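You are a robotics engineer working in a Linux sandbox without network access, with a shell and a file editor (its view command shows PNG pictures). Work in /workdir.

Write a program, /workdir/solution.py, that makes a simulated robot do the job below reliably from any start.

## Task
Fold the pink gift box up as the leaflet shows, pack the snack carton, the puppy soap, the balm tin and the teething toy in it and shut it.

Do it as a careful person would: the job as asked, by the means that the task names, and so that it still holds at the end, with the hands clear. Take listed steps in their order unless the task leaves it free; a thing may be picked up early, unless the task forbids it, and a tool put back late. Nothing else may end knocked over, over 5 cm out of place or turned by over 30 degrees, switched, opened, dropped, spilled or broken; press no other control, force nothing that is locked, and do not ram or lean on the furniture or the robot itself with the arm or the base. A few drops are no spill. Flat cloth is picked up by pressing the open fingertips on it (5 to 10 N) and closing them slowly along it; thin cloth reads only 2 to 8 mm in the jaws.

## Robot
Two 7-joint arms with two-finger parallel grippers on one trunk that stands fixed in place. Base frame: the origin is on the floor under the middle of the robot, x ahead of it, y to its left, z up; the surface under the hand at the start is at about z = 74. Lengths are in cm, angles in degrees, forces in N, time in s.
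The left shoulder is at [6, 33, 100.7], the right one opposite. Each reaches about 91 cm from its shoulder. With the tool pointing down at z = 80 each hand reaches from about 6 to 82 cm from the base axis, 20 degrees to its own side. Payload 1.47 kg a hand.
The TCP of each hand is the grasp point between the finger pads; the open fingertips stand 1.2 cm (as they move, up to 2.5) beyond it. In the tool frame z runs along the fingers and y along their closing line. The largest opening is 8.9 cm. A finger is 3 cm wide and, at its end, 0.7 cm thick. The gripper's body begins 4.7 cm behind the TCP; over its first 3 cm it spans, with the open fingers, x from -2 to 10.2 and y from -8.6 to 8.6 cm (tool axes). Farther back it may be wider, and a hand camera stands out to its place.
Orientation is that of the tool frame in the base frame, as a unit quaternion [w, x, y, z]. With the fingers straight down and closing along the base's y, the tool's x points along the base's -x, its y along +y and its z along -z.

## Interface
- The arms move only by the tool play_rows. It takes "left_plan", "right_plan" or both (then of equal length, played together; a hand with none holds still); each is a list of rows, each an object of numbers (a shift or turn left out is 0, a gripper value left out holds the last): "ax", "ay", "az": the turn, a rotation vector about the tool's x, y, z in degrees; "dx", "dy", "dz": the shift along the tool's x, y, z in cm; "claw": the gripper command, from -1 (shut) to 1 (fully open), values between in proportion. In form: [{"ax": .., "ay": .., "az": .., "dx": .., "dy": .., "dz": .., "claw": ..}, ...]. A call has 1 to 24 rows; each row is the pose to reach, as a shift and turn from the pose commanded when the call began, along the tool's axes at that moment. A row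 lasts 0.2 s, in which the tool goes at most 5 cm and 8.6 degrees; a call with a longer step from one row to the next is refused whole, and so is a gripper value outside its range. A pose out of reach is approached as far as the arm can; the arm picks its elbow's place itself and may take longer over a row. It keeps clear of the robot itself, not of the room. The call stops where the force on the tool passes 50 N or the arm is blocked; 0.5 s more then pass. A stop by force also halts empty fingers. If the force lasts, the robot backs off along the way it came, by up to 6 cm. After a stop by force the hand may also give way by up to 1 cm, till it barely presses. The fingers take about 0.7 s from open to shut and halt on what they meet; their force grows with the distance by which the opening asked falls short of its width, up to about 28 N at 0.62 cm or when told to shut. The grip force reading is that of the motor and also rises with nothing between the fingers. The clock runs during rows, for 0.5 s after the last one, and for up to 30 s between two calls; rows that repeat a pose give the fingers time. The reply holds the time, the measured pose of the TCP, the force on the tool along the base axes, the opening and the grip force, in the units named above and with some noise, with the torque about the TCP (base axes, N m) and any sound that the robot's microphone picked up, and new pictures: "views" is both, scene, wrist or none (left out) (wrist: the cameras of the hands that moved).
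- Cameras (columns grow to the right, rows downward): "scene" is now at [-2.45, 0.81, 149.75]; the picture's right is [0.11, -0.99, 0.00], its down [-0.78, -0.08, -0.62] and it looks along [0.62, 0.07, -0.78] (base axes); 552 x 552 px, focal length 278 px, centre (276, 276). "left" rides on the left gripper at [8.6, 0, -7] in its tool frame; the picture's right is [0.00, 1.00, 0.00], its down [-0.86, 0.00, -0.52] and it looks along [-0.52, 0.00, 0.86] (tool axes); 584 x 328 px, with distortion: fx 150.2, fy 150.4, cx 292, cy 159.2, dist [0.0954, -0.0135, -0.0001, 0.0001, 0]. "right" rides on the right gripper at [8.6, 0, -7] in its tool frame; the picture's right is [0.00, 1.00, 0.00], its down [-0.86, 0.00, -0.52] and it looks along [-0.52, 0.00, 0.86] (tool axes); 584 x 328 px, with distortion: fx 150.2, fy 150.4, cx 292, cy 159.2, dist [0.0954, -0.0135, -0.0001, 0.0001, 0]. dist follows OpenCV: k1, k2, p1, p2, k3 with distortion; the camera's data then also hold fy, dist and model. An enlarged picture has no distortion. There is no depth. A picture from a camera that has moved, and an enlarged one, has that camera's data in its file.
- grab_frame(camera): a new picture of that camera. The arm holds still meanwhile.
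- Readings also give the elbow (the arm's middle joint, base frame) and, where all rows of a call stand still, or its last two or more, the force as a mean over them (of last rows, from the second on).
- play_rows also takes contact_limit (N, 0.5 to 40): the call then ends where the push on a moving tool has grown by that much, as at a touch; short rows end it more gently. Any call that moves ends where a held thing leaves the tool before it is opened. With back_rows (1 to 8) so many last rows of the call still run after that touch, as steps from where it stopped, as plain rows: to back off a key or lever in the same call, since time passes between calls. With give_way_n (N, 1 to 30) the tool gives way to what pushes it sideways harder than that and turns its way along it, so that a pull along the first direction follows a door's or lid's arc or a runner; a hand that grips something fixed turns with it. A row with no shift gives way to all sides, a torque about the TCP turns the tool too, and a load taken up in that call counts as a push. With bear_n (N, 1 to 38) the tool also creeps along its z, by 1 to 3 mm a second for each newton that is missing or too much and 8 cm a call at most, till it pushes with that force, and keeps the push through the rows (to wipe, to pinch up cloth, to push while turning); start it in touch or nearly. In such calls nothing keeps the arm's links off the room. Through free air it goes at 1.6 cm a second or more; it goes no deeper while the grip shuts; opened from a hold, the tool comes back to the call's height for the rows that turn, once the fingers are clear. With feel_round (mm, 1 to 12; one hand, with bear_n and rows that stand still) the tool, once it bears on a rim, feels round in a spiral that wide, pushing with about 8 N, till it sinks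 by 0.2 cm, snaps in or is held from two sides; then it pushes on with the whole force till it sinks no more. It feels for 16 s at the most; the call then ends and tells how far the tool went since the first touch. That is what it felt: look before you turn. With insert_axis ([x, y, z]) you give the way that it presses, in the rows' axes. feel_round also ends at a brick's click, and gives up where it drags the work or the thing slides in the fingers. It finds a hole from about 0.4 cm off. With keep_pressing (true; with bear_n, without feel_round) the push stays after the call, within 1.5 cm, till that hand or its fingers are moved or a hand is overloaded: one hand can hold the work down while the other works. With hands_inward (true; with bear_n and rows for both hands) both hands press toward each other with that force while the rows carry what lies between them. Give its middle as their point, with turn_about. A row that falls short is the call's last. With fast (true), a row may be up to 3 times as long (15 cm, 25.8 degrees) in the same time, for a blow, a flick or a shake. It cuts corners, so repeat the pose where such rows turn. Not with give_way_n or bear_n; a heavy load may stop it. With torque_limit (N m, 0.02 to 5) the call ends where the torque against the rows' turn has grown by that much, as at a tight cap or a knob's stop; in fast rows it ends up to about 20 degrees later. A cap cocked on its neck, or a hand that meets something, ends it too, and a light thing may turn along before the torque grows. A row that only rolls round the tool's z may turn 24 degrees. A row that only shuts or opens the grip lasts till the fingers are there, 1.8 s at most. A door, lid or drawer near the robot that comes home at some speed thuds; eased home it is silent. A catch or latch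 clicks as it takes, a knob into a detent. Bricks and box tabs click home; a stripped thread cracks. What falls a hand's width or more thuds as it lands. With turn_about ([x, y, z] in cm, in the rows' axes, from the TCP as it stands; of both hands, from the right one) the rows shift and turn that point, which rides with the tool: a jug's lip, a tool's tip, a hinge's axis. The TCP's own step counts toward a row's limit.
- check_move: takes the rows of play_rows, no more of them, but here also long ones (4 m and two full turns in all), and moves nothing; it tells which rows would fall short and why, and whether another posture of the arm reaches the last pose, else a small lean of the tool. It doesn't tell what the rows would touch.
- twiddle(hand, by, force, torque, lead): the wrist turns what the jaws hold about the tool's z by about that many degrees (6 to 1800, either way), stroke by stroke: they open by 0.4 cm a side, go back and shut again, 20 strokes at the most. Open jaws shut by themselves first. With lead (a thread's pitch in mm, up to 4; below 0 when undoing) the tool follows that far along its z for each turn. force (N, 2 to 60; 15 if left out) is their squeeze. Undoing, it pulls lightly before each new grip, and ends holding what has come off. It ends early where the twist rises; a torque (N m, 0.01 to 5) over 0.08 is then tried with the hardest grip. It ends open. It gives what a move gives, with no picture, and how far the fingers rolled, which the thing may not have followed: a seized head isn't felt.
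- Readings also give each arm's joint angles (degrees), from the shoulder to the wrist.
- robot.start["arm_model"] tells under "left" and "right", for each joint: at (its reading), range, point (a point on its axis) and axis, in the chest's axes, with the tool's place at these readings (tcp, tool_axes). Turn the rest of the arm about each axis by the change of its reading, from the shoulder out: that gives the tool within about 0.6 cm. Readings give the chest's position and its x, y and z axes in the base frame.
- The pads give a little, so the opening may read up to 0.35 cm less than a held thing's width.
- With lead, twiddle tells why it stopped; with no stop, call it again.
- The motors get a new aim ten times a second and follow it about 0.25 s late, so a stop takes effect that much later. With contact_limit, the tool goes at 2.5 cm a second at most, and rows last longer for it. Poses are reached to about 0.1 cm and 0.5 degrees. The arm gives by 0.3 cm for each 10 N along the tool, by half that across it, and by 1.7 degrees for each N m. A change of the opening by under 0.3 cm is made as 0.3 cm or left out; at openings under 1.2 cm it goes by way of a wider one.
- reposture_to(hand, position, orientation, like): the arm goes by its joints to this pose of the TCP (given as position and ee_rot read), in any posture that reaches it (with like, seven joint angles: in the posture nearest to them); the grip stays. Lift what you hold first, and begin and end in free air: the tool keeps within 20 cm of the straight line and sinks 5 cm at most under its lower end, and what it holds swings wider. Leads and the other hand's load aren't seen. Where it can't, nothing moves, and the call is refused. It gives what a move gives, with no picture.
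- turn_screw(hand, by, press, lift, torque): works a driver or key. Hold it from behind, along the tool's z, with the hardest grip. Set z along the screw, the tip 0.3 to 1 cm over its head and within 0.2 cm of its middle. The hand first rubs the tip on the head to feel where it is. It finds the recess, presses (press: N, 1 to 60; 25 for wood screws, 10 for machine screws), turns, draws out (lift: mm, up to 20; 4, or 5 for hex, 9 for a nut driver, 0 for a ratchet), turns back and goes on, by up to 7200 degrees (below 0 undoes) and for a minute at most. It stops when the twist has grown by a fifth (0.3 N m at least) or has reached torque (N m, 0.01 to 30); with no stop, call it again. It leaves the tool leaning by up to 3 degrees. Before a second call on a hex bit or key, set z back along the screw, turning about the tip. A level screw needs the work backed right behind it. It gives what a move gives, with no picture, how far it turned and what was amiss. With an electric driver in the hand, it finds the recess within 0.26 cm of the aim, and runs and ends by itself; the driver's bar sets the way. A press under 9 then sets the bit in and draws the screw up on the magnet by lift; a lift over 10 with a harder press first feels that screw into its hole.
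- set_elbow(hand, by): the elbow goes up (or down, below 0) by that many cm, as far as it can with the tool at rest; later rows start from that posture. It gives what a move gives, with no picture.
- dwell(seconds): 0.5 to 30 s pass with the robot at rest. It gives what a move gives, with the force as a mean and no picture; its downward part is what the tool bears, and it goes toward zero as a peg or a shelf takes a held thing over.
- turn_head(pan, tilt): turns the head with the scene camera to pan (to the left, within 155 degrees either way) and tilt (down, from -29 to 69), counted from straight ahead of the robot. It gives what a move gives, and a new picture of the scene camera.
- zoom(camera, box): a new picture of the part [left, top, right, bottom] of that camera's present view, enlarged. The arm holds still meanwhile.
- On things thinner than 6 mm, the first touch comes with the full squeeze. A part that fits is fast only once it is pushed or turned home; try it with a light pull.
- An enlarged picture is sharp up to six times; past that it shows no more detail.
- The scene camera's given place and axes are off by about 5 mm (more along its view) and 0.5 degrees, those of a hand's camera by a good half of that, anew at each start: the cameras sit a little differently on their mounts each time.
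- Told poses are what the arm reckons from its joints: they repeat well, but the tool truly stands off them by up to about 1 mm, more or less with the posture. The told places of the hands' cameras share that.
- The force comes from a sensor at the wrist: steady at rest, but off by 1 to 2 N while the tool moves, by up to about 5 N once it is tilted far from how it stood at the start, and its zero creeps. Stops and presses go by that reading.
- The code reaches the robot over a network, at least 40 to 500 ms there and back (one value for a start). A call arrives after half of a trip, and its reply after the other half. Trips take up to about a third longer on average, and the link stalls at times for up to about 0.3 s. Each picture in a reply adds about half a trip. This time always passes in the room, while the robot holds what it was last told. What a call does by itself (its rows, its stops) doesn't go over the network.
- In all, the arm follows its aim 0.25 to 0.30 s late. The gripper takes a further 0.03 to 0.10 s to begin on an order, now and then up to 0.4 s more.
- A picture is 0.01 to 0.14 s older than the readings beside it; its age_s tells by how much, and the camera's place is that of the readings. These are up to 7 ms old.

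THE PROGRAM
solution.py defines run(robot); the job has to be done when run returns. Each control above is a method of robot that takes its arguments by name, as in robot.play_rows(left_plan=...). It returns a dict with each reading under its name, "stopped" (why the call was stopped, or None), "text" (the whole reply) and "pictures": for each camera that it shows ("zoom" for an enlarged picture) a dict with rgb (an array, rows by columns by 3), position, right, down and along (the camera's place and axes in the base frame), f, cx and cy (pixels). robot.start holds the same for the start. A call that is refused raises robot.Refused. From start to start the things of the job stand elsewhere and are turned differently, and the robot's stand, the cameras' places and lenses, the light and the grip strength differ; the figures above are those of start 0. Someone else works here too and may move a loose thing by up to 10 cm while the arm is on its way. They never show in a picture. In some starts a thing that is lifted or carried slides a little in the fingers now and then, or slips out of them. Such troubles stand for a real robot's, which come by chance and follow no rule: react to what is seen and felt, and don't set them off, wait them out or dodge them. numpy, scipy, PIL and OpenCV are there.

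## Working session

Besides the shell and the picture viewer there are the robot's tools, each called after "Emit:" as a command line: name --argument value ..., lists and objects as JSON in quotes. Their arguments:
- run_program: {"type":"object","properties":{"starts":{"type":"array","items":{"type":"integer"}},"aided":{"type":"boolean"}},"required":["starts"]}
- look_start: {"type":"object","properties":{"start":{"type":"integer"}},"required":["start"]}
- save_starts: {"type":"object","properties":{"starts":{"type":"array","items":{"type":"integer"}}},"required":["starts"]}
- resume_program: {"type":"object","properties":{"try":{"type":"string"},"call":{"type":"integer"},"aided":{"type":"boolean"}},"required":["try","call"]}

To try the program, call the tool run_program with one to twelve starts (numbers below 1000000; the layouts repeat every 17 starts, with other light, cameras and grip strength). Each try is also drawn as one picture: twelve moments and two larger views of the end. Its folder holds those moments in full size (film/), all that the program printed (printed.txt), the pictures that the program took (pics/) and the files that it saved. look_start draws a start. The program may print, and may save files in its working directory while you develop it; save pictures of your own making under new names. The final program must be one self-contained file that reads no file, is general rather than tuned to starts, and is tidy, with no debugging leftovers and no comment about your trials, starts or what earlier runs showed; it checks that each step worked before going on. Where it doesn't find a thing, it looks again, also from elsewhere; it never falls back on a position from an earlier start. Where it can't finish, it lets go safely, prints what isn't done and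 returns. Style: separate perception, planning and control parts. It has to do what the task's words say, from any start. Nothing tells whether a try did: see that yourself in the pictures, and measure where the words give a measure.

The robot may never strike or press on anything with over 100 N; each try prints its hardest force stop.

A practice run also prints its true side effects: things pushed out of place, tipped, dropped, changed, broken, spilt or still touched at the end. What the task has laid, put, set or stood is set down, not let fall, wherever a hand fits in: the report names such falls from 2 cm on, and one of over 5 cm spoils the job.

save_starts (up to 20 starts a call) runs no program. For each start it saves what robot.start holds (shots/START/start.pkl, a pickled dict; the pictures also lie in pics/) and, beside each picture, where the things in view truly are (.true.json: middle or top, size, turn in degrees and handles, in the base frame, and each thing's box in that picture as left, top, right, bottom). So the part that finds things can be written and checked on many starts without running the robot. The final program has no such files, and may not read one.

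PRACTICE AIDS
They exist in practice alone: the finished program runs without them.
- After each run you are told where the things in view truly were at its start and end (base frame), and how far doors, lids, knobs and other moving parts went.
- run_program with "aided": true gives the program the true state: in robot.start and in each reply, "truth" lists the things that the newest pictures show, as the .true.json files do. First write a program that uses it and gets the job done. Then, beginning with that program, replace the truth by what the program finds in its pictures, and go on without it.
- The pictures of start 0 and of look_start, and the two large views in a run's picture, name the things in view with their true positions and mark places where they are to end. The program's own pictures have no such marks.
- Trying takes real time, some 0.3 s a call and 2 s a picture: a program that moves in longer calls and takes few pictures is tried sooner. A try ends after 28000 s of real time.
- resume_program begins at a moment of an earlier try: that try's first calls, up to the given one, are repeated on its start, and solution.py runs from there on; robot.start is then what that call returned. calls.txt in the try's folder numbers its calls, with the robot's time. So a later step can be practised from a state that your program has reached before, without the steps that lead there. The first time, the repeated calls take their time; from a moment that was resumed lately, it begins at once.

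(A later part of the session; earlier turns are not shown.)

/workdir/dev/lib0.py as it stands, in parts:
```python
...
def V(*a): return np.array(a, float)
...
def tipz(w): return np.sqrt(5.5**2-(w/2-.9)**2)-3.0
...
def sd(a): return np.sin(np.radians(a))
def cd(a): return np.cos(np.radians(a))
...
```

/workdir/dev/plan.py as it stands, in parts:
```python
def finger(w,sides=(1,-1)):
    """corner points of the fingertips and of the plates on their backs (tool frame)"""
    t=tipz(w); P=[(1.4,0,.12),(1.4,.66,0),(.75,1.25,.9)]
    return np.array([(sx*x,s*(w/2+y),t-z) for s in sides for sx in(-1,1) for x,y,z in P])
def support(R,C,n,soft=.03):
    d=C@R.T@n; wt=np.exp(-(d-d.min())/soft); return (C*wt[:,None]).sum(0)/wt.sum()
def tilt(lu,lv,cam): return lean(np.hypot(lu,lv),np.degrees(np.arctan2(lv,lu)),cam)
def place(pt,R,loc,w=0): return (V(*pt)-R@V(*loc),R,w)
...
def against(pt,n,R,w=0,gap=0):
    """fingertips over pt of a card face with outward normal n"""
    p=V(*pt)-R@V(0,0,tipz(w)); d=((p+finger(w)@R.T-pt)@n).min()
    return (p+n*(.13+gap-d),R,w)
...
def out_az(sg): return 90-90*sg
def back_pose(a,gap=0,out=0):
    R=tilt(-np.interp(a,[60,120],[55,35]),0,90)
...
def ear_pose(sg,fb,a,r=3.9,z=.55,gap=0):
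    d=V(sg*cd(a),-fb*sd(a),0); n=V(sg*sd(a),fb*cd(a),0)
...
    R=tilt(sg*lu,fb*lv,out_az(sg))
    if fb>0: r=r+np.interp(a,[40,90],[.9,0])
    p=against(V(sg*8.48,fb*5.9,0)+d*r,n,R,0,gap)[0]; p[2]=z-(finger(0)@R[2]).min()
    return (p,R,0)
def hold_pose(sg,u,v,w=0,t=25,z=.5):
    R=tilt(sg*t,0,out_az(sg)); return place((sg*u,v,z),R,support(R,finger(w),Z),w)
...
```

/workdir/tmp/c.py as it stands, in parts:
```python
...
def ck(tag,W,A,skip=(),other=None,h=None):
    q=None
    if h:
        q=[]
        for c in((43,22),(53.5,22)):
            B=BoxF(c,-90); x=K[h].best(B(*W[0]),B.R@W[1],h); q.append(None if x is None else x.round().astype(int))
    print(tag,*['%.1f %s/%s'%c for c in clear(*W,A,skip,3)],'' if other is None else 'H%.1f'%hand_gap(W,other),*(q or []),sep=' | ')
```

```bash
cd /workdir && cat dev/lib0.py dev/model.py dev/plan.py
```

```text
import numpy as np, json, pickle
from scipy.spatial.transform import Rotation as Rot, Slerp
np.set_printoptions(precision=2, suppress=True, linewidth=200)
def V(*a): return np.array(a, float)
def unit(v): v=np.asarray(v,float); return v/np.linalg.norm(v)
def rot(axis, deg): return Rot.from_rotvec(unit(axis)*np.radians(deg)).as_matrix()
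def q2R(q): return Rot.from_quat([q[1],q[2],q[3],q[0]]).as_matrix()
def R2q(R): q=Rot.from_matrix(R).as_quat(); return [float(q[3]),float(q[0]),float(q[1]),float(q[2])]
def frame(z, x):
    z=unit(z); x=np.asarray(x,float); x=unit(x-z*(x@z)); return np.column_stack([x,np.cross(z,x),z])
X,Y,Z=np.eye(3)
DOWN=frame(-Z,-X)
def claw(w): return float(np.clip(w/8.9*2-1,-1,1))
class Bot:
    def __init__(s, robot):
        s.r=robot; s.last=robot.start if 'left_position' in robot.start else robot.dwell(seconds=.5); s.n=0; s.cmd={}; s.T={}; s.w={}
        for h in('left','right'): s.sync(h)
        s.note(robot.start)
    def note(s,r):
        for t in r.get('truth') or []: s.T[t['name'].replace('pink gift box ','')]=t
    def pose(s,h): return V(*s.last[h+'_position']), q2R(s.last[h+'_ee_rot'])
    def force(s,h): return V(*s.last[h+'_ft_force'])
    def sync(s,h): s.cmd[h]=s.pose(h)
    def call(s,name,**k):
        r=getattr(s.r,name)(**k); s.n+=1
        if 'left_position' in r: s.last=r
        s.note(r)
        return r
    def extra(s,r):
        skip=('stops so far','t:','left_','right_','chest','head pan','left joints allow','right joints allow')
        return ' | '.join(l for l in r['text'].split('\n') if l and not l.startswith(skip))
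    def move(s, left=None, right=None, step=4.0, turn=7.5, **k):
        """left/right: list of (p,R,width|None) waypoints, equal length"""
        W={h:w for h,w in(('left',left),('right',right)) if w is not None}
        W={h:([w] if isinstance(w,tuple) else list(w)) for h,w in W.items()}
        n=max(len(w) for w in W.values())
        rows={h:[] for h in W}; cur={h:s.cmd[h] for h in W}
        for i in range(n):
            tg={}; m=1
            for h in W:
                w=W[h][min(i,len(W[h])-1)]
                p=cur[h][0] if w[0] is None else V(*w[0]); R=cur[h][1] if len(w)<2 or w[1] is None else w[1]
                tg[h]=(p,R,w[2] if len(w)>2 else None)
                m=max(m,int(np.ceil(np.linalg.norm(p-cur[h][0])/step-1e-6)),int(np.ceil(np.degrees(Rot.from_matrix(cur[h][1].T@R).magnitude())/turn-1e-6)))
            for h in W:
                p,R,w=tg[h]; rv=Rot.from_matrix(cur[h][1].T@R).as_rotvec()
                for j in range(1,m+1): rows[h].append((cur[h][0]+(p-cur[h][0])*j/m, cur[h][1]@Rot.from_rotvec(rv*j/m).as_matrix(), None if w is None else s.w.get(h,w)+(w-s.w.get(h,w))*j/m))
                if w is not None: s.w[h]=w
                cur[h]=(p,R)
        N=len(next(iter(rows.values()))); views=k.pop('views',None)
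        a=0
        while a<N:
            args=dict(k)
            for h in W:
                p0,R0=s.cmd[h]; plan=[]
                for p,R,w in rows[h][a:a+24]:
                    d=R0.T@(p-p0); rv=np.degrees(Rot.from_matrix(R0.T@R).as_rotvec())
                    row=dict(zip(('dx','dy','dz','ax','ay','az'),[round(float(v),4) for v in (*d,*rv)]))
                    if w is not None: row['claw']=claw(w)
                    plan.append(row)
                args[h+'_plan']=plan
            if views and a+24>=N: args['views']=views
            r=s.call('play_rows',**args)
            e=s.extra(r)
            if e: print('  [%d] %s'%(s.n,e))
            for h in W:
                p,R,w=rows[h][a:a+24][-1]; s.cmd[h]=(p,R)
                err=np.linalg.norm(s.pose(h)[0]-p)
                if r['stopped'] or 'bear_n' in k or 'give_way_n' in k or err>1.2:
                    if err>1.2 and not r['stopped'] and 'bear_n' not in k: print('  [%d] %s short by %.1f'%(s.n,h,err))
                    s.sync(h)
                elif err>.17 and np.linalg.norm(s.force(h))<1.0: s.cmd[h]=(s.pose(h)[0],R)
            if r['stopped'] and 'left the tool' in r['text']: a+=int(r['text'].split('stopped in row ')[1].split()[0])-1; continue
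            if r['stopped']: break
            a+=24
        return r
    def go(s,h,w,**k): return s.move(**{h:w},**k)
    def repost(s,h,p,R,like=None):
        k={} if like is None else dict(like=[float(v) for v in like])
        r=s.call('reposture_to',hand=h,position=[float(v) for v in p],orientation=R2q(R),**k); s.sync(h); return r
    def st(s,h,tag=''):
        p,R=s.pose(h); print('[%d] %s %s p'%(s.n,tag,h),p,'err',p-s.cmd[h][0],'F',s.force(h),'w',s.last[h+'_width'],'g',s.last[h+'_gripper_force'])
    def cam(s,name):
        if name=='scene': return s.scene
        p,R=s.pose(name)
        return dict(position=p+R@V(8.6,0,-7),right=R@V(0,1,0),down=R@V(-.855,0,-.519),along=R@V(-.519,0,.855),f=150.2,cx=292,cy=159.2)
    def zoom(s,name,pt,half):
        if name=='scene' and not hasattr(s,'scene'):
            s.scene=s.r.start.get('pictures',{}).get('scene') or s.call('grab_frame',camera='scene')['pictures']['scene']
        c=s.cam(name); d=V(*pt)-c['position']; z=d@c['along']
        u=c['cx']+c['f']*(d@c['right'])/z; v=c['cy']+c['f']*(d@c['down'])/z; hh=c['f']*half/z
        Wd,H=(552,552) if name=='scene' else (584,328)
        box=[int(max(0,u-hh)),int(max(0,v-hh)),int(min(Wd,u+hh)),int(min(H,v+hh))]
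        r=s.call('zoom',camera=name,box=box); s.lastpic=r
        return r['pictures']['zoom']
    def angles(s,r=None):
        r=r or s.lastpic
        o=[]
        for t in r.get('truth') or []:
            n=t['name'].replace('pink gift box ','')
            if 'now' in t: o.append('%s=%.0f'%(''.join(w[0] for w in n.split()),t['now']))
            if t['name']=='pink gift box': o.append('box %s y%.0f t%s'%(t['centre'],t['yaw'],t['tilt']))
        return ' '.join(o)
def tipz(w): return np.sqrt(5.5**2-(w/2-.9)**2)-3.0
class Kin:
    def __init__(s,m,chest):
        s.at=V(*m['at']); s.lim=np.array(m['range']); s.pt=np.array(m['point'])+chest; s.ax=np.array([unit(a) for a in m['axis']])
        s.tcp=V(*m['tcp'])+chest; s.R=Rot.from_matrix(np.array(m['tool_axes']).T).as_matrix()
    def fk(s,q):
        R=np.eye(3); t=np.zeros(3); P=[]; A=[]
        Rs=Rot.from_rotvec(s.ax*np.radians(q-s.at)[:,None]).as_matrix()
        for i in range(7):
            P.append(R@s.pt[i]+t); A.append(R@s.ax[i])
            t=t+R@(s.pt[i]-Rs[i]@s.pt[i]); R=R@Rs[i]
        return R@s.tcp+t,R@s.R,np.array(P),np.array(A)
    def ik(s,p,R,q0,n=80,margin=4):
        q=np.array(q0,float)
        for _ in range(n):
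            pp,RR,P,A=s.fk(q)
            e=np.r_[p-pp,30*Rot.from_matrix(R@RR.T).as_rotvec()]
            if np.linalg.norm(e)<.02: return q,0
            J=np.vstack([np.cross(A,pp-P).T,30*A.T])
            d=np.degrees(J.T@np.linalg.solve(J@J.T+4*np.eye(6),e)); d*=min(1,20/np.abs(d).max())
            q=np.clip(q+d,s.lim[:,0]+margin,s.lim[:,1]-margin)
        return q,np.linalg.norm(e)
    def best(s,p,R,h):
        az=np.degrees(np.arctan2(*(p-s.pt[0])[1::-1])); j1=90+(az if h=='right' else -az); out=[]
        for j3 in (0,-40,40):
            for j7 in (-120,0,120):
                for j5 in (0,-70,70):
                    q,e=s.ik(p,R,[j1-j3*0,0,j3,100,j5,70,j7],40)
                    if e==0: out.append((abs(q[2])*.5+abs(q[4])*.3+max(0,abs(q[6])-100)+max(0,abs(q[0])-140),q))
            if out: break
        return min(out,key=lambda o:o[0])[1] if out else None
def setup(robot):
    b=Bot(robot)
    m=robot.start.get('arm_model') or MODEL
    b.kin={h:Kin(m[h],V(0,0,100.7)) for h in m}
    return b
def jump(b,h,p,R):
    q=b.kin[h].best(V(*p),R,h)
    q0=V(*b.last[h+'_joint angles']); p0=b.cmd[h][0]; n=int(np.abs(q-q0).max()/30)+1
    W=[(p0+(V(*p)-p0)*t,b.kin[h].fk(q0+(q-q0)*t)[1]) for t in np.linspace(0,1,n+1)[1:-1]]+[(p,R)]
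    b.go(h,W)
class BoxF:
    def __init__(s,c,yaw):
        s.o=V(c[0],c[1],74.0); s.R=rot(Z,yaw); s.u,s.v=s.R[:,0],s.R[:,1]
    def __call__(s,u,v,h=0): return s.o+s.R@V(u,v,h)
    def d(s,u,v,h=0): return s.R@V(u,v,h)
    def F(s,z,x): return s.R@frame(z,x)
def boxof(b):
    t=b.T['pink gift box']; return BoxF(t['centre'],t['yaw'])
def at(pt,R,local): return V(*pt)-R@V(*local)
def low(R,w):
    """local coords of the lowest fingertip corner"""
    C=np.array([(sx*1.5,sy*(w/2+.65),tipz(w)) for sx in(-1,1) for sy in(-1,1)]); zz=C@R[2]
    return C[zz<zz.min()+1e-3].mean(0)
def sd(a): return np.sin(np.radians(a))
def cd(a): return np.cos(np.radians(a))
MODEL={'left': {'at': [71.24, -28.91, -49.84, 121.08, -22.15, 79.29, -150.57], 'range': [[-175.0, 175.0], [-116.0, 118.0], [-175.0, 175.0], [-3.0, 181.0], [-175.0, 175.0], [-95.0, 178.0], [-175.0, 175.0]], 'point': [[6.0, 33.0, 0.0], [6.0, 33.0, 0.0], [1.44, 46.41, 25.65], [6.2, 44.9, 27.28], [38.09, 30.22, 28.01], [38.09, 30.22, 28.01], [44.72, 26.48, 18.32]], 'axis': [[0.0, 0.0, -1.0], [0.9469, 0.3215, 0.0], [0.1555, -0.4578, -0.8754], [0.3955, 0.8408, -0.3695], [-0.8555, 0.4837, 0.1848], [0.4923, 0.8704, 0.001], [-0.0015, -0.0004, 1.0]], 'slides': [False, False, False, False, False, False, False], 'tcp': [44.74, 26.48, 3.34], 'tool_axes': [[-1.0, 0.0011, -0.0015], [0.0011, 1.0, 0.0004], [0.0015, 0.0004, -1.0]]}, 'right': {'at': [86.89, -19.35, -51.72, 112.28, -15.38, 80.28, -140.54], 'range': [[-175.0, 175.0], [-116.0, 118.0], [-175.0, 175.0], [-3.0, 181.0], [-175.0, 175.0], [-95.0, 178.0], [-175.0, 175.0]], 'point': [[6.0, -33.0, 0.0], [6.0, -33.0, 0.0], [5.47, -42.69, 27.64], [9.75, -39.85, 28.72], [38.1, -19.19, 30.35], [38.1, -19.19, 30.35], [43.99, -14.37, 20.66]], 'axis': [[0.0, 0.0, 1.0], [-0.9985, 0.0543, 0.0],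 [-0.018, -0.3309, 0.9435], [-0.5785, 0.7731, 0.2601], [0.7615, 0.6261, -0.1677], [-0.6353, 0.7723, -0.0013], [0.0018, -0.0003, -1.0]], 'slides': [False, False, False, False, False, False, False], 'tcp': [44.02, -14.37, 5.68], 'tool_axes': [[-1.0, 0.0003, -0.0018], [0.0003, 1.0, -0.0003], [0.0018, -0.0003, -1.0]]}}
import builtins, cv2
_LOG=open('log.txt','w')
def print(*a,**k):
    s=' '.join(str(x) for x in a).replace('the force on the tool changed by as much as was asked; the commanded pose now lies on the row\'s line, as far along as the tool got','TOUCH')
    builtins.print(s,file=_LOG,flush=True)
def snap(b,tag,pt,half=20,cam='scene'):
    pic=b.zoom(cam,pt,half); print('[%d]'%b.n,tag,b.angles())
    im=pic['rgb'][...,::-1].copy(); cv2.putText(im,'%d %s'%(b.n,tag),(5,20),0,.7,(0,255,255),2); cv2.imwrite('s%03d.png'%b.n,im)
def hold(b,h,n=20,ax=None):
    k={}
    if ax is not None: k['insert_axis']=[float(v) for v in b.cmd[h][1].T@ax]
    b.go(h,[(None,None)]*6,bear_n=n,keep_pressing=True,**k); b.st(h,'hold')
def _mirror(P): return [(-u,v) for u,v in P][::-1]
def _sym(P): return list(P)+_mirror(P)
def _panels():
    D={}
    D['base']=(None,None,None,_sym([(8.83,-5.9),(8.83,5.9)]))
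    D['front']=('base',(0,-5.9),(-1,0),_sym([(.01,-10.55),(.75,-10.85),(1.1,-11.65),(8.5,-11.65),(8.5,-5.9)]))
    D['back']=('base',(0,5.9),(1,0),_sym([(8.5,5.9),(8.5,11.73)]))
    D['lid']=('back',(0,11.73),(1,0),_sym([(7.75,11.73),(7.75,23.16)]))
    D['flap']=('lid',(0,23.16),(1,0),_sym([(7.25,23.16),(7.25,26.0),(6.95,27.15),(6.1,28.0),(4.95,28.3)]))
    ear=[(8.48,6.05),(13.7,6.1),(14,6.45),(14,9.85),(11.5,11.25),(8.48,11.45)]
    for s,n in((1,'R'),(-1,'L')):
        m=lambda P:[(s*u,v) for u,v in P][::s]
        ax=(0,-s)
        D['fear'+n]=('front',(s*8.48,0),ax,m([(u,-v) for u,v in ear][::-1]))
        D['bear'+n]=('back',(s*8.48,0),ax,m(ear))
        D['outer'+n]=('base',(s*8.83,0),ax,m([(8.83,-6),(14.65,-6),(14.65,6),(8.83,6)]))
        D['top'+n]=('outer'+n,(s*14.65,0),ax,m([(14.65,-5.65),(15.31,-5.62),(15.31,5.62),(14.65,5.65)]))
        D['inner'+n]=('top'+n,(s*15.31,0),ax,m([(15.31,-5.62),(20.9,-5.3),(20.9,5.3),(15.31,5.62)]))
        D['wing'+n]=('lid',(s*7.75,0),ax,m([(7.75,12),(8.9,12.15),(9.9,12.8),(11.2,14.4),(12.6,16.8),(12.6,20.75),(7.75,22.35)]))
    return D
PANELS=_panels()
def panel_frames(A):
    F={}
    for n,(par,pt,ax,_) in PANELS.items():
        if par is None: F[n]=(np.eye(3),V(0,0,.13)); continue
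        R,t=F[par]; Q=rot(V(*ax,0),A.get(n,0)); c=V(*pt,0)
        F[n]=(R@Q,t+R@(c-Q@c))
    return F
def _cub(x0,x1,y0,y1,z0,z1,d=.5):
    g=np.stack(np.meshgrid(*[np.linspace(a,b,max(2,int(abs(b-a)/d)+1)) for a,b in((x0,x1),(y0,y1),(z0,z1))],indexing='ij'),-1)
    m=np.ones(g.shape[:3],bool); m[1:-1,1:-1,1:-1]=False
    return g[m]
def _bar(a,b,r,xw):
    return np.vstack([_cub(-xw,xw,-r,r,-r,r,1.0)+V(0,*(V(*a)+(V(*b)-V(*a))*t)) for t in np.linspace(0,1,8)])
def hand_parts(w):
    t=tipz(w); h=w/2; P={}
    for s in(1,-1):
        S=V(1,s,1)
        P['pad%+d'%s]=_cub(-1.5,1.5,h,h+.66,t-4,t,.3)*S
        P['plate%+d'%s]=_cub(-.75,.75,h+.6,h+1.25,t-4.5,t-.9,.3)*S
        k=(h+4.4-.09*w,t-6.9-.13*w)
        P['link%+d'%s]=np.vstack([_bar((h+1.05,t-4.6),k,.55,.7),_bar(k,(3.5,-9.5),.55,.7),_bar((h+1.05,t-4.6),(2,-7.5),.5,1.35)])*S
    P['body']=np.vstack([_cub(-x,x,-5,5,z,z-.01,.7) for z in np.arange(-4.7,-26,-.8) for x in [min(3.8,2.1+(-4.7-z)*.17)]])
    P['box']=_cub(-5.6,-3.2,-1.6,1.6,-12.2,-8.1)
    P['cam']=np.vstack([_cub(-1.3,1.3,-1.25,1.25,-1.3,1.3)@rot(Y,-31).T+V(9.1,0,-8.3)]+[_cub(-.5,.5,-.5,.5,-.5,.5)+V(8.5-5*t,0,-9.2-3.3*t) for t in np.linspace(0,1,7)])
    return P
def poly_dist(L,poly):
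    poly=np.array(poly,float); a=poly; e=np.roll(poly,-1,0)-a; d=L[:,None,:2]-a
    t=np.clip((d*e).sum(-1)/(e*e).sum(-1),0,1); dd=np.linalg.norm(d-t[...,None]*e,axis=-1).min(1)
    cr=((a[:,1]>L[:,1:2])!=((a+e)[:,1]>L[:,1:2]))&(d[...,0]<e[:,0]*d[...,1]/np.where(e[:,1]==0,1e-9,e[:,1]))
    dd[cr.sum(1)%2==1]=0
    return np.hypot(dd,L[:,2])-.13
def clear(p,R,w,A,skip=(),n=3):
    F=panel_frames(A); o=[]
    for k,P in hand_parts(w).items():
        Q=p+P@R.T
        if not k.startswith(('pad','plate')): o.append((Q[:,2].min(),k,'table'))
        for nm,(Rp,t) in F.items():
            if k.startswith(('pad','plate')) and nm in skip: continue
            o.append((poly_dist((Q-t)@Rp,PANELS[nm][3]).min(),k,nm))
    return [(round(float(d),2),a,b) for d,a,b in sorted(o)[:n]]
def hand_gap(a,b):
    from scipy.spatial import cKDTree
    Q=[p+np.vstack(list(hand_parts(w).values()))@R.T for p,R,w in(a,b)]
    return cKDTree(Q[0]).query(Q[1])[0].min()
def lean(tilt,toward,cam):
    """box-frame rotation: hand leans by tilt toward azimuth `toward` (deg from +u), camera at azimuth cam"""
    return rot(V(-sd(toward),cd(toward),0),tilt)@frame(-Z,V(cd(cam),sd(cam),0))
def finger(w,sides=(1,-1)):
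    """corner points of the fingertips and of the plates on their backs (tool frame)"""
    t=tipz(w); P=[(1.4,0,.12),(1.4,.66,0),(.75,1.25,.9)]
    return np.array([(sx*x,s*(w/2+y),t-z) for s in sides for sx in(-1,1) for x,y,z in P])
def support(R,C,n,soft=.03):
    d=C@R.T@n; wt=np.exp(-(d-d.min())/soft); return (C*wt[:,None]).sum(0)/wt.sum()
def tilt(lu,lv,cam): return lean(np.hypot(lu,lv),np.degrees(np.arctan2(lv,lu)),cam)
def place(pt,R,loc,w=0): return (V(*pt)-R@V(*loc),R,w)
def tip_at(pt,R,w=0): return place(pt,R,(0,0,tipz(w)),w)
def against(pt,n,R,w=0,gap=0):
    """fingertips over pt of a card face with outward normal n"""
    p=V(*pt)-R@V(0,0,tipz(w)); d=((p+finger(w)@R.T-pt)@n).min()
    return (p+n*(.13+gap-d),R,w)
def shift(W,*d): return (W[0]+V(*d),W[1],W[2])
def out_az(sg): return 90-90*sg
def back_pose(a,gap=0,out=0):
    R=tilt(-np.interp(a,[60,120],[55,35]),0,90)
    return against(V(-5.5-out,5.9,.13)+19.2*V(0,cd(a),sd(a)),V(0,sd(a),-cd(a)),R,0,gap)
def front_pose(a,u=5):
    t=np.interp(a,[40,120],[38,28]); R=tilt(0,-t,90)
    d=V(0,-cd(a),sd(a)); n=V(0,-sd(a),-cd(a)); H=V(u,-5.9,.13)
    e=np.interp(a,[0,25,50],[2.0,1.5,1.1]); dl=max(0,90-t-a)
    return place(H+d*(5.75-e*cd(dl))+n*(.13+e*sd(dl)),R,(1.5,0,tipz(0)))
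def ear_pose(sg,fb,a,r=3.9,z=.55,gap=0):
    d=V(sg*cd(a),-fb*sd(a),0); n=V(sg*sd(a),fb*cd(a),0)
    lu=np.interp(a,[0,70,110,160],[33,33,27,5] if fb>0 else [15,15,10,5])
    lv=np.interp(a,[0,40,90,160],[15,10,-8,-22] if fb>0 else [15,10,0,-16])
    R=tilt(sg*lu,fb*lv,out_az(sg))
    if fb>0: r=r+np.interp(a,[40,90],[.9,0])
    p=against(V(sg*8.48,fb*5.9,0)+d*r,n,R,0,gap)[0]; p[2]=z-(finger(0)@R[2]).min()
    return (p,R,0)
def hold_pose(sg,u,v,w=0,t=25,z=.5):
    R=tilt(sg*t,0,out_az(sg)); return place((sg*u,v,z),R,support(R,finger(w),Z),w)
def side_chain(sg,v,al,ph):
    d=lambda a:V(sg*cd(a),0,sd(a)); tp=np.interp(ph,[0,30,115,180],[0,16,105,90]) if al>45 else np.interp(ph,[0,30,180],[0,16,170])
    T=V(sg*8.83,v,.13)+5.82*d(al)
    return T,T+.66*d(al+tp),d(al+ph),d(al+ph-90)
def side_pose(sg,v,al,ph,t,r=None,f=0,w=4.5,e=2.2):
    R=tilt(sg*t,-f,90); k=-sg*np.sign(R[0,1]); T,I,d,n=side_chain(sg,v,al,ph)
    if r is None:
        if al+ph+t<90: r,loc=5.57,V(0,k*1.25,-e)
        else: r,loc=5.57-e+.9,V(0,k*1.25,-.9)
    else: loc=support(R,finger(0,[k])-V(0,0,tipz(0)),n,.05)
    tip=I+r*d+.13*n-R@loc; tip[1]=v
    if w is None: w=max((T-tip)@(-k*R[:,1])+.13,.5)
    return place(tip,R,(0,k*w/2,tipz(w)),w)

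def raise_pose(sg,v,al,t,e,w=4.5,f=0):
    """open hand whose outer pad touches the top of the outer wall e above its tip"""
    R=tilt(sg*t,-f,90); k=sg*np.sign(R[0,1]); T=side_chain(sg,v,al,0)[0]
    return place(T,R,(0,k*(w/2-.15),tipz(w)-e),w)
```

```bash
cd /workdir && cat dev/st.py dev/e05.py dev/e04.py dev/e06.py dev/e07.py; cat tmp/show.sh tmp/c.py
```

```text
NM={'front wall':'front','back wall':'back','lid':'lid','tuck flap':'flap'}
for s_,n_ in(('right','R'),('left','L')):
    for a_,b_ in(('front ear','fear'),('back ear','bear'),('outer wall','outer'),('wall top','top'),('inner wall','inner'),('lid wing','wing')): NM[s_+' '+a_]=b_+n_
HAND={1:'right',-1:'left'}
class Job:
    def __init__(s,robot):
        s.b=setup(robot); s.A={}; s.w={h:s.b.last[h+'_width'] for h in('left','right')}
        if 'pink gift box' not in s.b.T: s.b.call('grab_frame',camera='scene')
        s.upd()
    def upd(s): s.B=boxof(s.b)
    def rep(s,tag='',h=None):
        b=s.b; o=[]
        for t in b.last.get('truth') or []:
            if 'now' in t:
                n=NM[t['name'][14:]]
                if abs(t['now']-s.A.get(n,0))>.9: o.append('%s=%.0f'%(n,t['now'])); s.A[n]=t['now']
        t=b.T['pink gift box']
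        print('[%d]'%b.n,tag,*(s.B.R.T@b.force(k) for k in('left','right') if h in(k,'both')),*t['centre'][:2],int(t['yaw']),'t%s'%t['tilt'] if t['tilt'] else '',*o)
    def look(s,tag,pt=(0,2,6),half=20,cam='scene'):
        b=s.b; pic=b.zoom(cam,s.B(*pt),half); b.last['truth']=b.lastpic.get('truth')
        im=pic['rgb'][...,::-1].copy(); cv2.putText(im,'%d %s'%(b.n,tag),(5,25),0,.9,(0,255,255),2); cv2.imwrite('s%03d.png'%b.n,im); s.rep('look '+str(tag))
    def T(s,W): return (s.B(*W[0]),s.B.R@W[1],W[2])
    def go(s,h,W,**k): return s.b.go(h,[s.T(w) for w in ([W] if isinstance(W,tuple) else W)],**k)
    def now(s,h): p,R=s.b.pose(h); return (s.B.R.T@(p-s.B.o),s.B.R.T@R,None)
    def axis(s,h,d): return [float(v) for v in s.b.cmd[h][1].T@s.B.d(*d)]
    def up(s,h,z): p=s.b.cmd[h][0]; s.b.go(h,(V(p[0],p[1],max(p[2],74+z)),None))
    def back_off(s,h,d): p,R=s.b.cmd[h]; s.b.go(h,(p-R[:,2]*d,None))
    def jump(s,h,W): W=s.T(W); s.b.go(h,(None,None,W[2])); jump(s.b,h,W[0],W[1])
    def q(s,h): return np.round(s.b.last[h+'_joint angles']).astype(int)
    def park(s,sg,z=16):
        h=HAND[sg]; s.up(h,z); s.jump(h,(V(sg*27,-4,z),tilt(sg*15,0,90-60*sg),0))
    def hold(s,sg,u,v,w=0,t=25,F=30,z=10):
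        h=HAND[sg]; W=hold_pose(sg,u,v,w,t)
        s.jump(h,shift(W,0,0,z)); s.go(h,W)
        s.b.go(h,[(None,None)]*4,bear_n=F,insert_axis=s.axis(h,(0,0,-1)),keep_pressing=True,give_way_n=1); s.rep('hold',h); s.upd()
    def dwell(s,t): s.b.call('dwell',seconds=t)
    def drag(s,x,y,yaw,F=10,step=.5):
        h='left'; R=tilt(0,0,180); w=8.9; c=(0,6)
        s.jump(h,tip_at((*c,5),R,w)); s.go(h,tip_at((*c,.5),R,w))
        s.b.go(h,[(None,None)]*3,bear_n=F); W=s.now(h); o=s.B.o[:2]; d=V(x,y)-o
        s.B=BoxF(o+d*1.12+unit(d)*.6,yaw); s.go(h,W,bear_n=F,step=step,turn=4); s.rep('drag',h); s.up(h,4); s.upd()
    def back(s):
        L,R='left','right'
        s.jump(L,shift(back_pose(3,0,4),0,0,5)); s.go(L,back_pose(8,0,4))
        W=tip_at((4,-9,.5),tilt(15,0,60)); s.jump(R,shift(W,0,0,6)); s.go(R,W); s.go(R,shift(W,0,0,-.9),step=.25); s.rep('tipped',R)
        s.go(L,back_pose(8),step=1); s.look('under',(0,8,2),25)
        s.go(R,shift(W,0,0,.5),step=.3); s.up(R,7); s.upd(); s.hold(1,2,0,z=4)
        s.go(L,[back_pose(a) for a in np.arange(10,31,3)]); s.rep('30',L)
        s.go(L,[back_pose(a) for a in np.arange(35,86,5)]); s.rep('85',L); s.look('85',(0,8,8),25)
        s.go(L,[back_pose(a) for a in np.arange(80,29,-10)]); s.rep('rel',L)
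        s.up(R,6); s.hold(1,18.5,1.3,5,z=4)
        s.go(L,[back_pose(a) for a in np.arange(35,121,5)]); s.rep('120',L)
        s.go(L,[back_pose(a) for a in np.arange(125,144,3)]); s.rep('145',L); s.look('145',(0,0,6),25); s.dwell(25); s.rep('held',L)
        s.go(L,[back_pose(a) for a in np.arange(140,59,-8)]+[back_pose(60,0,8)]); s.rep('rel',L)
        s.park(1); s.park(-1); s.upd()
    def front(s):
        h='right'; W=front_pose(-12)
        s.jump(h,shift(W,0,-2,10)); s.go(h,[shift(W,0,-2,0),W],step=2); s.rep('under %s'%s.q(h),h)
        s.go(h,[front_pose(a) for a in np.arange(-8,31,4)]); s.rep('30',h)
        s.go(h,[front_pose(a) for a in np.arange(35,141,5)]); s.rep('140',h); s.look('140'); s.dwell(25); s.rep('held',h)
        s.go(h,[front_pose(a) for a in np.arange(135,59,-8)]+[shift(front_pose(60),0,-2,6)]); s.rep('rel',h); s.upd()
    def ear(s,sg,fb,top=150,t=22):
        h=HAND[sg]; n=('fear' if fb<0 else 'bear')+('R' if sg>0 else 'L'); P=lambda a,**k: ear_pose(sg,fb,a,**k)
        W=P(-20); s.jump(h,shift(W,sg*6,0,8)); s.go(h,[shift(W,sg*4,0,.3),W],step=2); s.rep('pre %s %s'%(n,s.q(h)),h)
        s.go(h,[P(a) for a in np.arange(-10,91,7)]); s.rep('90 %s'%s.q(h),h)
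        s.go(h,[P(a) for a in np.linspace(95,top,10)]); s.rep('top %s'%s.q(h),h); s.look(n); s.dwell(t); s.rep('held',h)
        s.go(h,[P(a) for a in np.linspace(top,105,6)]); s.back_off(h,9); s.rep('rel',h); s.upd()
        s.go(h,shift(s.now(h),sg*8,0,1))
def side(j,sg,pics=True):
    h=HAND[sg]; v=-5; b=j.b
    look=lambda t: pics and j.look(t,(sg*10,0,5),11)
    P=lambda *a,**k: side_pose(sg,*a,**k)
    W=P(v,0,0,12); j.jump(h,shift(W,sg*1.2,0,9)); j.go(h,shift(W,sg*1.2,0,4.2)); j.go(h,shift(W,sg*1.2,0,0),contact_limit=4,step=.5)
    j.go(h,shift(W,-sg*.8,0,0),contact_limit=1.5,step=.1); off=j.now(h)[0][0]-W[0][0]; j.rep('edge %.2f'%off,h)
    j.B.o=j.B(off*.5,0,0)
    j.go(h,[P(v,*a) for a in((3,3,12),(7,9,12),(10,17,10),(12,27,3),(13,40,0),(13,55,0))],step=.4,turn=4); j.rep('buckled',h)
    j.go(h,[P(v,*a) for a in((13,68,3),(13,78,18),(13,90,22,3.2),(12,110,30,3.2),(10,130,30,3.2),(8,140,30,3.2))],step=.5,turn=4); j.rep('over',h); j.dwell(3)
    j.go(h,P(v,10,128,55,2.6),step=.5,turn=4); j.rep('turned',h); look('turned')
    for a in((v,22,55,1.2),(-3.5,40,55,1.2),(-2.5,55,48,1.2,4.5,5),(-2.5,72,33,1.2,4.5,10),(-2.5,87,18,1.2,4.5,15)):
        j.go(h,raise_pose(sg,*a),step=.4,turn=4); j.rep('r %d'%a[1],h)
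        if a[1]==55: look('55')
    v=-2.5
    for a in((88,120,15,3.8),(89,140,10,3.9),(90,160,5,4),(90,174,1,4)):
        j.go(h,P(v,*a,15,None),step=.3,turn=3); j.rep('v %d %d w%s g%s'%(*a[:2],b.last[h+'_width'],b.last[h+'_gripper_force']),h)
        if a[1]==140: look('140')
    W=P(v,90,180,0,4,15,None); j.go(h,[(W[0],W[1],.3)]*3); j.rep('sq w%s g%s'%(b.last[h+'_width'],b.last[h+'_gripper_force']),h); look('sq')
    j.go(h,[(W[0],W[1],4)]*2); j.rep('open',h); j.back_off(h,9); j.go(h,shift(j.now(h),sg*12,0,0)); look('open')
def nudge(j,h,dx,dy=0):
    p=j.b.cmd[h][0]; j.b.go(h,(p+V(dx,dy,0),None),step=.3,bear_n=10,insert_axis=j.axis(h,(0,0,-1)))
    j.b.go(h,[(None,None)]*4,bear_n=30,insert_axis=j.axis(h,(0,0,-1)),keep_pressing=True,give_way_n=1); j.rep('nudge',h); j.upd()
def run(robot):
    j=Job(robot)
    j.drag(43,20,-90)
    if np.linalg.norm(j.B.o[:2]-V(43,20))>.5: j.drag(43,20,-90)
    j.back()
    j.hold(-1,4,.6); j.front(); j.look('walls')
    j.park(1,12); j.ear(1,1); j.ear(1,-1); j.park(1); j.back_off('left',9); j.park(-1)
    j.hold(1,4,0); j.ear(-1,1); j.ear(-1,-1); j.look('ears')
def run(robot):
    j=Job(robot); h='left'; j.go(h,shift(j.now(h),-8,0,2)); nudge(j,'right',-2.7); side(j,-1)
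def run(robot):
    s=j=Job(robot); h='right'; F=front_pose
    j.drag(45,20,-90); j.hold(-1,4,2.5)
    W=F(-12); s.jump(h,shift(W,0,-2,10)); s.go(h,shift(W,0,-2,4)); s.go(h,[shift(W,0,-2,0),W],step=.5,contact_limit=8)
    s.go(h,[F(a) for a in np.arange(-8,31,4)]); s.rep('30',h); a0=35
    for top,t in((138,1),(138,1),(138,30),(156,1),(156,20)):
        s.go(h,[F(a) for a in np.linspace(a0,top,16)]); s.rep('top',h); s.dwell(t); a0=60
        s.go(h,[F(a) for a in np.linspace(top,55,14)]); s.rep('rel %d'%t,h)
    s.go(h,[shift(F(55),0,0,5),shift(F(110),0,3,3),shift(F(110),0,3,0),shift(F(72),0,3.4,0)],step=1); s.rep('out',h); s.go(h,shift(F(110),0,3,0),step=.4); s.rep('low rest',h)
#!/bin/bash
# show.sh [cols] [size] [glob]: log + montage of last run
cd /workdir; R=$(ls -dt runs/*/ | head -1); echo $R; rm -f tmp/a.png; [ -z "$NOLOG" ] && cut -c1-${CUT:-150} $R/log.txt | grep -v -e "look [a-zA-Z0-9]* [0-9. -]*$" -e "left the tool"
python3 tmp/mont.py tmp/a.png ${1:-4} ${2:-350} $(eval ls $R/${3:-s*.png})
exec(open('/workdir/dev/lib0.py').read().split('import builtins')[0]); exec(open('/workdir/dev/model.py').read()); exec(open('/workdir/dev/plan.py').read())
K={h:Kin(MODEL[h],V(0,0,100.7)) for h in MODEL}
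def ck(tag,W,A,skip=(),other=None,h=None):
    q=None
    if h:
        q=[]
        for c in((43,22),(53.5,22)):
            B=BoxF(c,-90); x=K[h].best(B(*W[0]),B.R@W[1],h); q.append(None if x is None else x.round().astype(int))
    print(tag,*['%.1f %s/%s'%c for c in clear(*W,A,skip,3)],'' if other is None else 'H%.1f'%hand_gap(W,other),*(q or []),sep=' | ')
```

```bash
cd /workdir && cat >> dev/plan.py <<'EOF'
def back_press(a,r=4.6,u=-4.5,lv=None):
    R=tilt(-20,np.interp(a,[120,150],[8,0]) if lv is None else lv,90)
    d=V(0,cd(a),sd(a)); n=V(0,sd(a),-cd(a))
    return place(V(u,5.9,.13)+r*d+.13*n,R,support(R,finger(0),n))
EOF
cat > tmp/t1.py <<'EOF'
exec(open('/workdir/tmp/c.py').read())
H=hold_pose(1,18.5,1.3,5)
for a,r in((128,17),(128,12),(128,4.6),(140,4.6),(158,4.6),(110,4.6),(95,4.6)):
    ck('bp %d %g'%(a,r),back_press(a,r),dict(back=a),('back','lid','flap'),H,'left')
for a in(3,8,20,30,45): ck('back %d'%a,back_pose(a),dict(back=a),('flap',),None,'left')
for sg in(1,-1):
  n='R' if sg>0 else 'L'; h='right' if sg>0 else 'left'
  for fb in(1,-1):
    e=('bear' if fb>0 else 'fear')+n
    for a in(-50,-20,20,60,90,120,150):
        A=dict(front=89,back=89); A[e]=a
        if fb<0: A['bear'+n]=88
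        ck('%s %d'%(e,a),ear_pose(sg,fb,a),A,(e,'base','outer'+n),hold_pose(-sg,4,0),h)
EOF
python3 tmp/t1.py
```

```text
bp 128 17 | 2.5 link-1/flap | 2.5 plate-1/wingL | 3.0 link+1/flap | H19.7 | [ 56 -25 -55 145   0  55   5] | [ 63  14 -67 121  35  66 -23]
bp 128 12 | 2.5 plate-1/wingL | 2.5 link-1/lid | 2.7 link-1/wingL | H18.4 | [ 63  -8 -63 141  17  50 -11] | [ 52  26 -59 116  46  68 -30]
bp 128 4.6 | 2.5 link-1/lid | 2.7 plate-1/wingL | 2.7 link-1/wingL | H18.0 | [ 54  21 -56 131  47  55 -35] | [ 39  38 -46 106  52  66 -33]
bp 140 4.6 | 2.8 plate-1/wingL | 2.8 pad-1/base | 2.9 link-1/lid | H18.0 | [ 57  18 -57 135  49  49 -37] | [ 41  35 -46 111  54  61 -35]
bp 158 4.6 | 1.7 pad-1/base | 1.9 pad+1/base | 2.4 plate-1/base | H18.2 | [ 59  17 -57 139  54  44 -41] | [ 42  33 -45 116  56  55 -39]
bp 110 4.6 | 0.8 box/wingL | 1.1 box/lid | 1.7 box/flap | H18.2 | [ 53  25 -55 126  47  61 -34] | [ 36  41 -46 100  51  71 -31]
bp 95 4.6 | -0.1 box/wingL | -0.1 box/flap | -0.1 box/lid | H18.6 | [ 51  27 -55 123  48  62 -34] | [ 34  42 -45  96  51  72 -30]
back 3 | -1.0 link-1/table | -0.6 body/table | 0.4 pad+1/lid |  | [  9  67 -39  72  85  95 -48] | None
back 8 | 0.5 pad+1/lid | 0.5 pad-1/lid | 0.7 link-1/table |  | [ 10  65 -40  73  85  96 -48] | None
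back 20 | 0.8 pad+1/lid | 0.8 pad-1/lid | 1.4 link+1/flap |  | [ 14  62 -47  76  87 100 -47] | None
back 30 | 1.0 pad+1/lid | 1.0 pad-1/lid | 1.3 link+1/flap |  | [ 16  57 -48  81  85 101 -47] | None
back 45 | 1.0 pad-1/lid | 1.0 pad+1/lid | 1.3 link+1/flap |  | [ 23  53 -57  89  85 107 -47] | [  2  68 -42  47  87 103 -29]
bearR -50 | 1.1 link+1/bearR | 1.7 body/wingR | 2.0 link-1/bearR | H14.1 | [ 63  59 -47  83  82  76  81] | [ 39  79 -44  38  81  84  96]
bearR -20 | 1.5 link+1/bearR | 2.6 body/wingR | 2.7 pad+1/topR | H14.9 | [ 65  55 -48  91  82  75  77] | [ 46  71 -45  56  80  83  88]
bearR 20 | 0.3 pad-1/topR | 0.4 pad+1/topR | 0.7 pad-1/innerR | H14.1 | [ 73  49 -49 103  83  69  73] | [ 56  62 -46  76  81  77  80]
bearR 60 | 1.1 box/wingR | 1.3 pad-1/topR | 1.3 pad+1/topR | H12.2 | [ 83  43 -49 114  89  53  68] | [ 66  54 -46  92  84  61  73]
bearR 90 | 0.1 body/wingR | 1.5 link-1/wingR | 2.2 link-1/bearR | H9.9 | [ 89  40 -45 116  93  35  67] | [ 73  49 -42  98  85  42  72]
bearR 120 | 0.9 link-1/wingR | 1.0 body/wingR | 1.2 body/fearR | H7.8 | [ 48  31   5 121  22   2 120] | [ 71  47 -32  97  67  27  86]
bearR 150 | 0.6 link-1/lid | 0.6 link-1/wingR | 0.8 body/wingR | H4.1 | [ 84  41 -32 109  24  18 130] | [ 67  50 -25  90  22  24 125]
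fearR -50 | 0.3 link-1/fearR | 1.2 link+1/fearR | 3.0 link-1/front | H13.0 | [ 89  24 -24 135  23   4 135] | [ 80  33 -26 120  42  13 110]
fearR -20 | 0.7 link-1/fearR | 2.1 link+1/fearR | 2.5 pad-1/front | H13.7 | [ 84  22 -22 137  24   3 131] | [ 77  32 -25 121  44  12 105]
fearR 20 | 0.6 link-1/fearR | 0.7 pad+1/topR | 0.7 pad-1/topR | H13.0 | [ 81  24 -22 132  38   8 115] | [ 71  33 -24 116  44  18 102]
fearR 60 | 1.0 link-1/fearR | 1.3 pad+1/topR | 1.3 pad-1/topR | H11.3 | [ 56  24  -3 126  22  15 123] | [ 43  34   0 108  17  23 119]
fearR 90 | 0.9 link+1/fearR | 1.0 link-1/fearR | 1.3 plate-1/bearR | H8.9 | [ 69  31 -20 114  36  31 113] | [ 59  43 -20  93  35  42 109]
fearR 120 | 0.4 plate-1/bearR | 0.4 link-1/bearR | 0.5 link+1/fearR | H6.2 | [ 78  41 -34 100  44  50 111] | [ 61  53 -28  76  39  59 111]
fearR 150 | -0.1 body/lid | -0.1 body/flap | -0.0 body/wingR | H3.5 | [ 77  49 -37  87  47  65 113] | [ 58  63 -31  58  42  75 116]
bearL -50 | 1.1 link-1/bearL | 1.7 body/wingL | 2.0 link+1/bearL | H14.1 | [ 26  48 -49 101  58  87  43] | [ 13  63 -44  67  63  96  55]
bearL -20 | 1.5 link-1/bearL | 2.6 body/wingL | 2.7 pad-1/topL | H14.9 | [ 25  46 -49 103  56  86  40] | [ 13  61 -45  72  61  96  51]
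bearL 20 | 0.3 pad+1/topL | 0.4 pad-1/topL | 0.7 pad+1/innerL | H14.1 | [ 27  40 -51 114  55  81  36] | [ 18  54 -47  87  60  90  44]
bearL 60 | 1.1 box/wingL | 1.3 pad+1/topL | 1.3 pad-1/topL | H12.2 | [ 35  30 -55 130  60  68  29] | [ 26  44 -49 107  64  77  36]
bearL 90 | 0.1 body/wingL | 1.5 link+1/wingL | 2.2 link+1/bearL | H9.9 | [ 46  19 -59 143  69  52  22] | [ 36  36 -51 121  73  62  28]
bearL 120 | 0.9 link+1/wingL | 1.0 body/wingL | 1.2 body/fearL | H7.8 | [  92  -27 -105  157   -5    8   79] | [ 47  30 -52 129  78  47  27]
bearL 150 | 0.6 link+1/lid | 0.6 link+1/wingL | 0.8 body/wingL | H4.1 | [ 62  10 -47 151  89  10  20] | [ 34  22 -25 133  70  14  36]
fearL -50 | 0.3 link+1/fearL | 1.2 link-1/fearL | 3.0 link+1/front | H13.0 | [ 44 -29 -82 177 -57   9 109] | [ 59   5 -57 154  70  20  26]
fearL -20 | 0.7 link+1/fearL | 2.1 link-1/fearL | 2.5 pad+1/front | H13.7 | [ 41 -24 -70 177 -20   6  82] | [ 49   8 -51 151  69  23  25]
fearL 20 | 0.6 link+1/fearL | 0.7 pad+1/topL | 0.7 pad-1/topL | H13.0 | [ 49 -15 -63 169  22  10  55] | [ 38  13 -42 144  62  28  31]
fearL 60 | 1.0 link+1/fearL | 1.3 pad-1/topL | 1.3 pad+1/topL | H11.3 | [ 32  -2 -38 158  39  24  48] | [ 34  19 -40 136  51  36  43]
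fearL 90 | 0.9 link-1/fearL | 1.0 link+1/fearL | 1.3 plate+1/bearL | H8.9 | [ 26   3 -29 152  30  29  61] | [ 34  23 -38 129  42  41  55]
fearL 120 | 0.4 plate+1/bearL | 0.4 link+1/bearL | 0.5 link-1/fearL | H6.2 | [ 27   7 -26 146  21  37  74] | [ 35  27 -37 122  34  49  65]
fearL 150 | -0.1 body/lid | -0.1 body/flap | -0.0 body/wingL | H3.5 | [ 32  10 -27 141  17  44  82] | [ 38  30 -37 117  29  56  73]
```

```bash
cd /workdir && cat >> dev/plan.py <<'EOF'
def fear_pose(sg,a,r=3.6,z=2.0):
    R=tilt(sg*np.interp(a,[60,120],[12,3]),0,out_az(sg)); k=np.sign(R[1,1])
    d=V(sg*cd(a),sd(a),0); n=V(sg*sd(a),-cd(a),0)
    loc=support(R,finger(0,[k])-V(0,0,tipz(0)),n,.35); C=finger(0,[k])-V(0,0,tipz(0))
    tip=V(sg*8.48,-5.9,0)+d*r-R@loc; tip+=n*(.13-((tip+C@R.T-V(sg*8.48,-5.9,0))@n).min()); tip[2]=np.interp(a,[90,125],[.7,z])
    w=max(tip[1]+6.03+np.interp(a,[95,125],[1.8,0]),1.3)
    return place(tip,R,(0,k*w/2,tipz(w)),w)
def bear_pose(sg,a,r=3.9,z=.6):
    d=V(sg*cd(a),-sd(a),0); n=V(sg*sd(a),cd(a),0)
    R=tilt(sg*np.interp(a,[0,90,115,160],[33,35,27,5]),np.interp(a,[0,40,90,115,160],[15,10,-10,-17,-25]),out_az(sg))
    p=against(V(sg*8.48,5.9,0)+d*(r+np.interp(a,[40,90],[.9,0])),n,R)[0]; p[2]=z-(finger(0)@R[2]).min()
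    return (p,R,0)
EOF
cat > tmp/t1.py <<'EOF'
exec(open('/workdir/tmp/c.py').read())
for sg in(-1,):
  n='R' if sg>0 else 'L'; h='right' if sg>0 else 'left'
  for fb in(1,-1):
    e=('bear' if fb>0 else 'fear')+n
    for a in(-50,-20,20,60,75,90,105,120,135,150):
        A=dict(front=89,back=89); A[e]=a
        if fb<0: A['bear'+n]=88
        W=(bear_pose if fb>0 else fear_pose)(sg,a)
        ck('%s %d %s w%.1f'%(e,a,W[0],W[2]),W,A,(e,'base','outer'+n,'top'+n,'inner'+n),hold_pose(-sg,4,0),h if a in(-50,20,150) else None)
EOF
python3 tmp/t1.py
```

```text
bearL -50 [-11.55  11.28   3.47] w0.0 | 1.1 link-1/bearL | 1.7 body/wingL | 2.0 link+1/bearL | H14.1 | [ 26  48 -49 101  58  87  43] | [ 13  63 -44  67  63  96  55]
bearL -20 [-13.78   9.57   3.47] w0.0 | 1.6 link-1/bearL | 2.6 body/wingL | 2.7 link+1/bearL | H14.9
bearL 20 [-14.69   5.77   3.47] w0.0 | 1.8 box/wingL | 1.9 link-1/bearL | 2.8 link+1/bearL | H14.1 | [ 27  40 -51 114  55  81  36] | [ 18  54 -47  87  60  91  44]
bearL 60 [-13.32   2.86   3.41] w0.0 | 1.4 box/wingL | 2.3 link-1/bearL | 2.4 body/wingL | H12.2
bearL 75 [-12.32   2.08   3.43] w0.0 | 1.5 body/wingL | 2.5 link-1/bearL | 2.6 link+1/bearL | H11.1
bearL 90 [-11.18   1.6    3.46] w0.0 | 0.7 body/wingL | 1.9 link+1/wingL | 2.2 link-1/fearL | H9.9
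bearL 105 [-10.03   1.2    3.48] w0.0 | 1.1 link+1/wingL | 1.1 body/wingL | 1.4 link-1/fearL | H8.9
bearL 120 [-8.79  1.07  3.46] w0.0 | 0.8 body/fearL | 0.9 link-1/fearL | 1.1 body/front | H7.8
bearL 135 [-7.44  1.29  3.4 ] w0.0 | 0.8 body/fearL | 0.8 body/front | 0.9 link-1/fearL | H6.6
bearL 150 [-6.15  1.88  3.29] w0.0 | 1.0 link+1/lid | 1.0 link+1/wingL | 1.1 body/front | H4.2 | [ 127  -12 -126  163    0  -14   89] | [ 40  22 -29 133  84  14  24]
fearL -50 [-10.01 -10.3    3.14] w1.3 | -0.1 link+1/fearL | 1.3 link-1/fearL | 1.4 link+1/front | H11.0 | [ 26 -14 -33 169  11  24  74] | [ 28   7 -29 147  32  31  61]
fearL -20 [-11.49  -9.18   3.14] w1.3 | -0.1 link+1/fearL | 2.1 pad+1/front | 2.1 link+1/front | H11.5
fearL 20 [-13.05  -6.92   3.15] w1.8 | -0.0 link+1/fearL | 2.4 pad+1/front | 2.6 body/fearL | H12.0 | [ 20  -5 -29 161  21  27  62] | [ 28  14 -34 139  35  36  55]
fearL 60 [-12.23  -5.69   3.01] w4.3 | 0.5 link+1/fearL | 2.5 pad-1/front | 2.6 body/fearL | H10.9
fearL 75 [-11.34  -5.41   2.95] w4.8 | 0.6 link+1/fearL | 2.0 pad-1/front | 2.4 body/fearL | H9.6
fearL 90 [-10.29  -5.26   2.92] w5.1 | 0.6 link+1/fearL | 1.7 link+1/bearL | 1.8 pad-1/front | H8.3
fearL 105 [-9.34 -4.94  3.57] w4.6 | 0.6 link+1/fearL | 1.1 pad-1/front | 1.5 link-1/front | H6.9
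fearL 120 [-8.4  -4.6   4.25] w3.5 | 0.2 pad-1/front | 0.7 link-1/front | 0.8 link-1/fearL | H5.5
fearL 135 [-7.62 -4.68  4.48] w2.7 | -0.1 pad-1/front | 0.4 link-1/front | 0.5 plate-1/front | H4.8
fearL 150 [-6.96 -5.01  4.5 ] w2.0 | -0.1 pad-1/front | 0.4 link-1/front | 0.5 plate-1/front | H4.3 | [ 14  -6  -8 159   5  26  92] | [ 26  12 -21 138  14  32  84]
```

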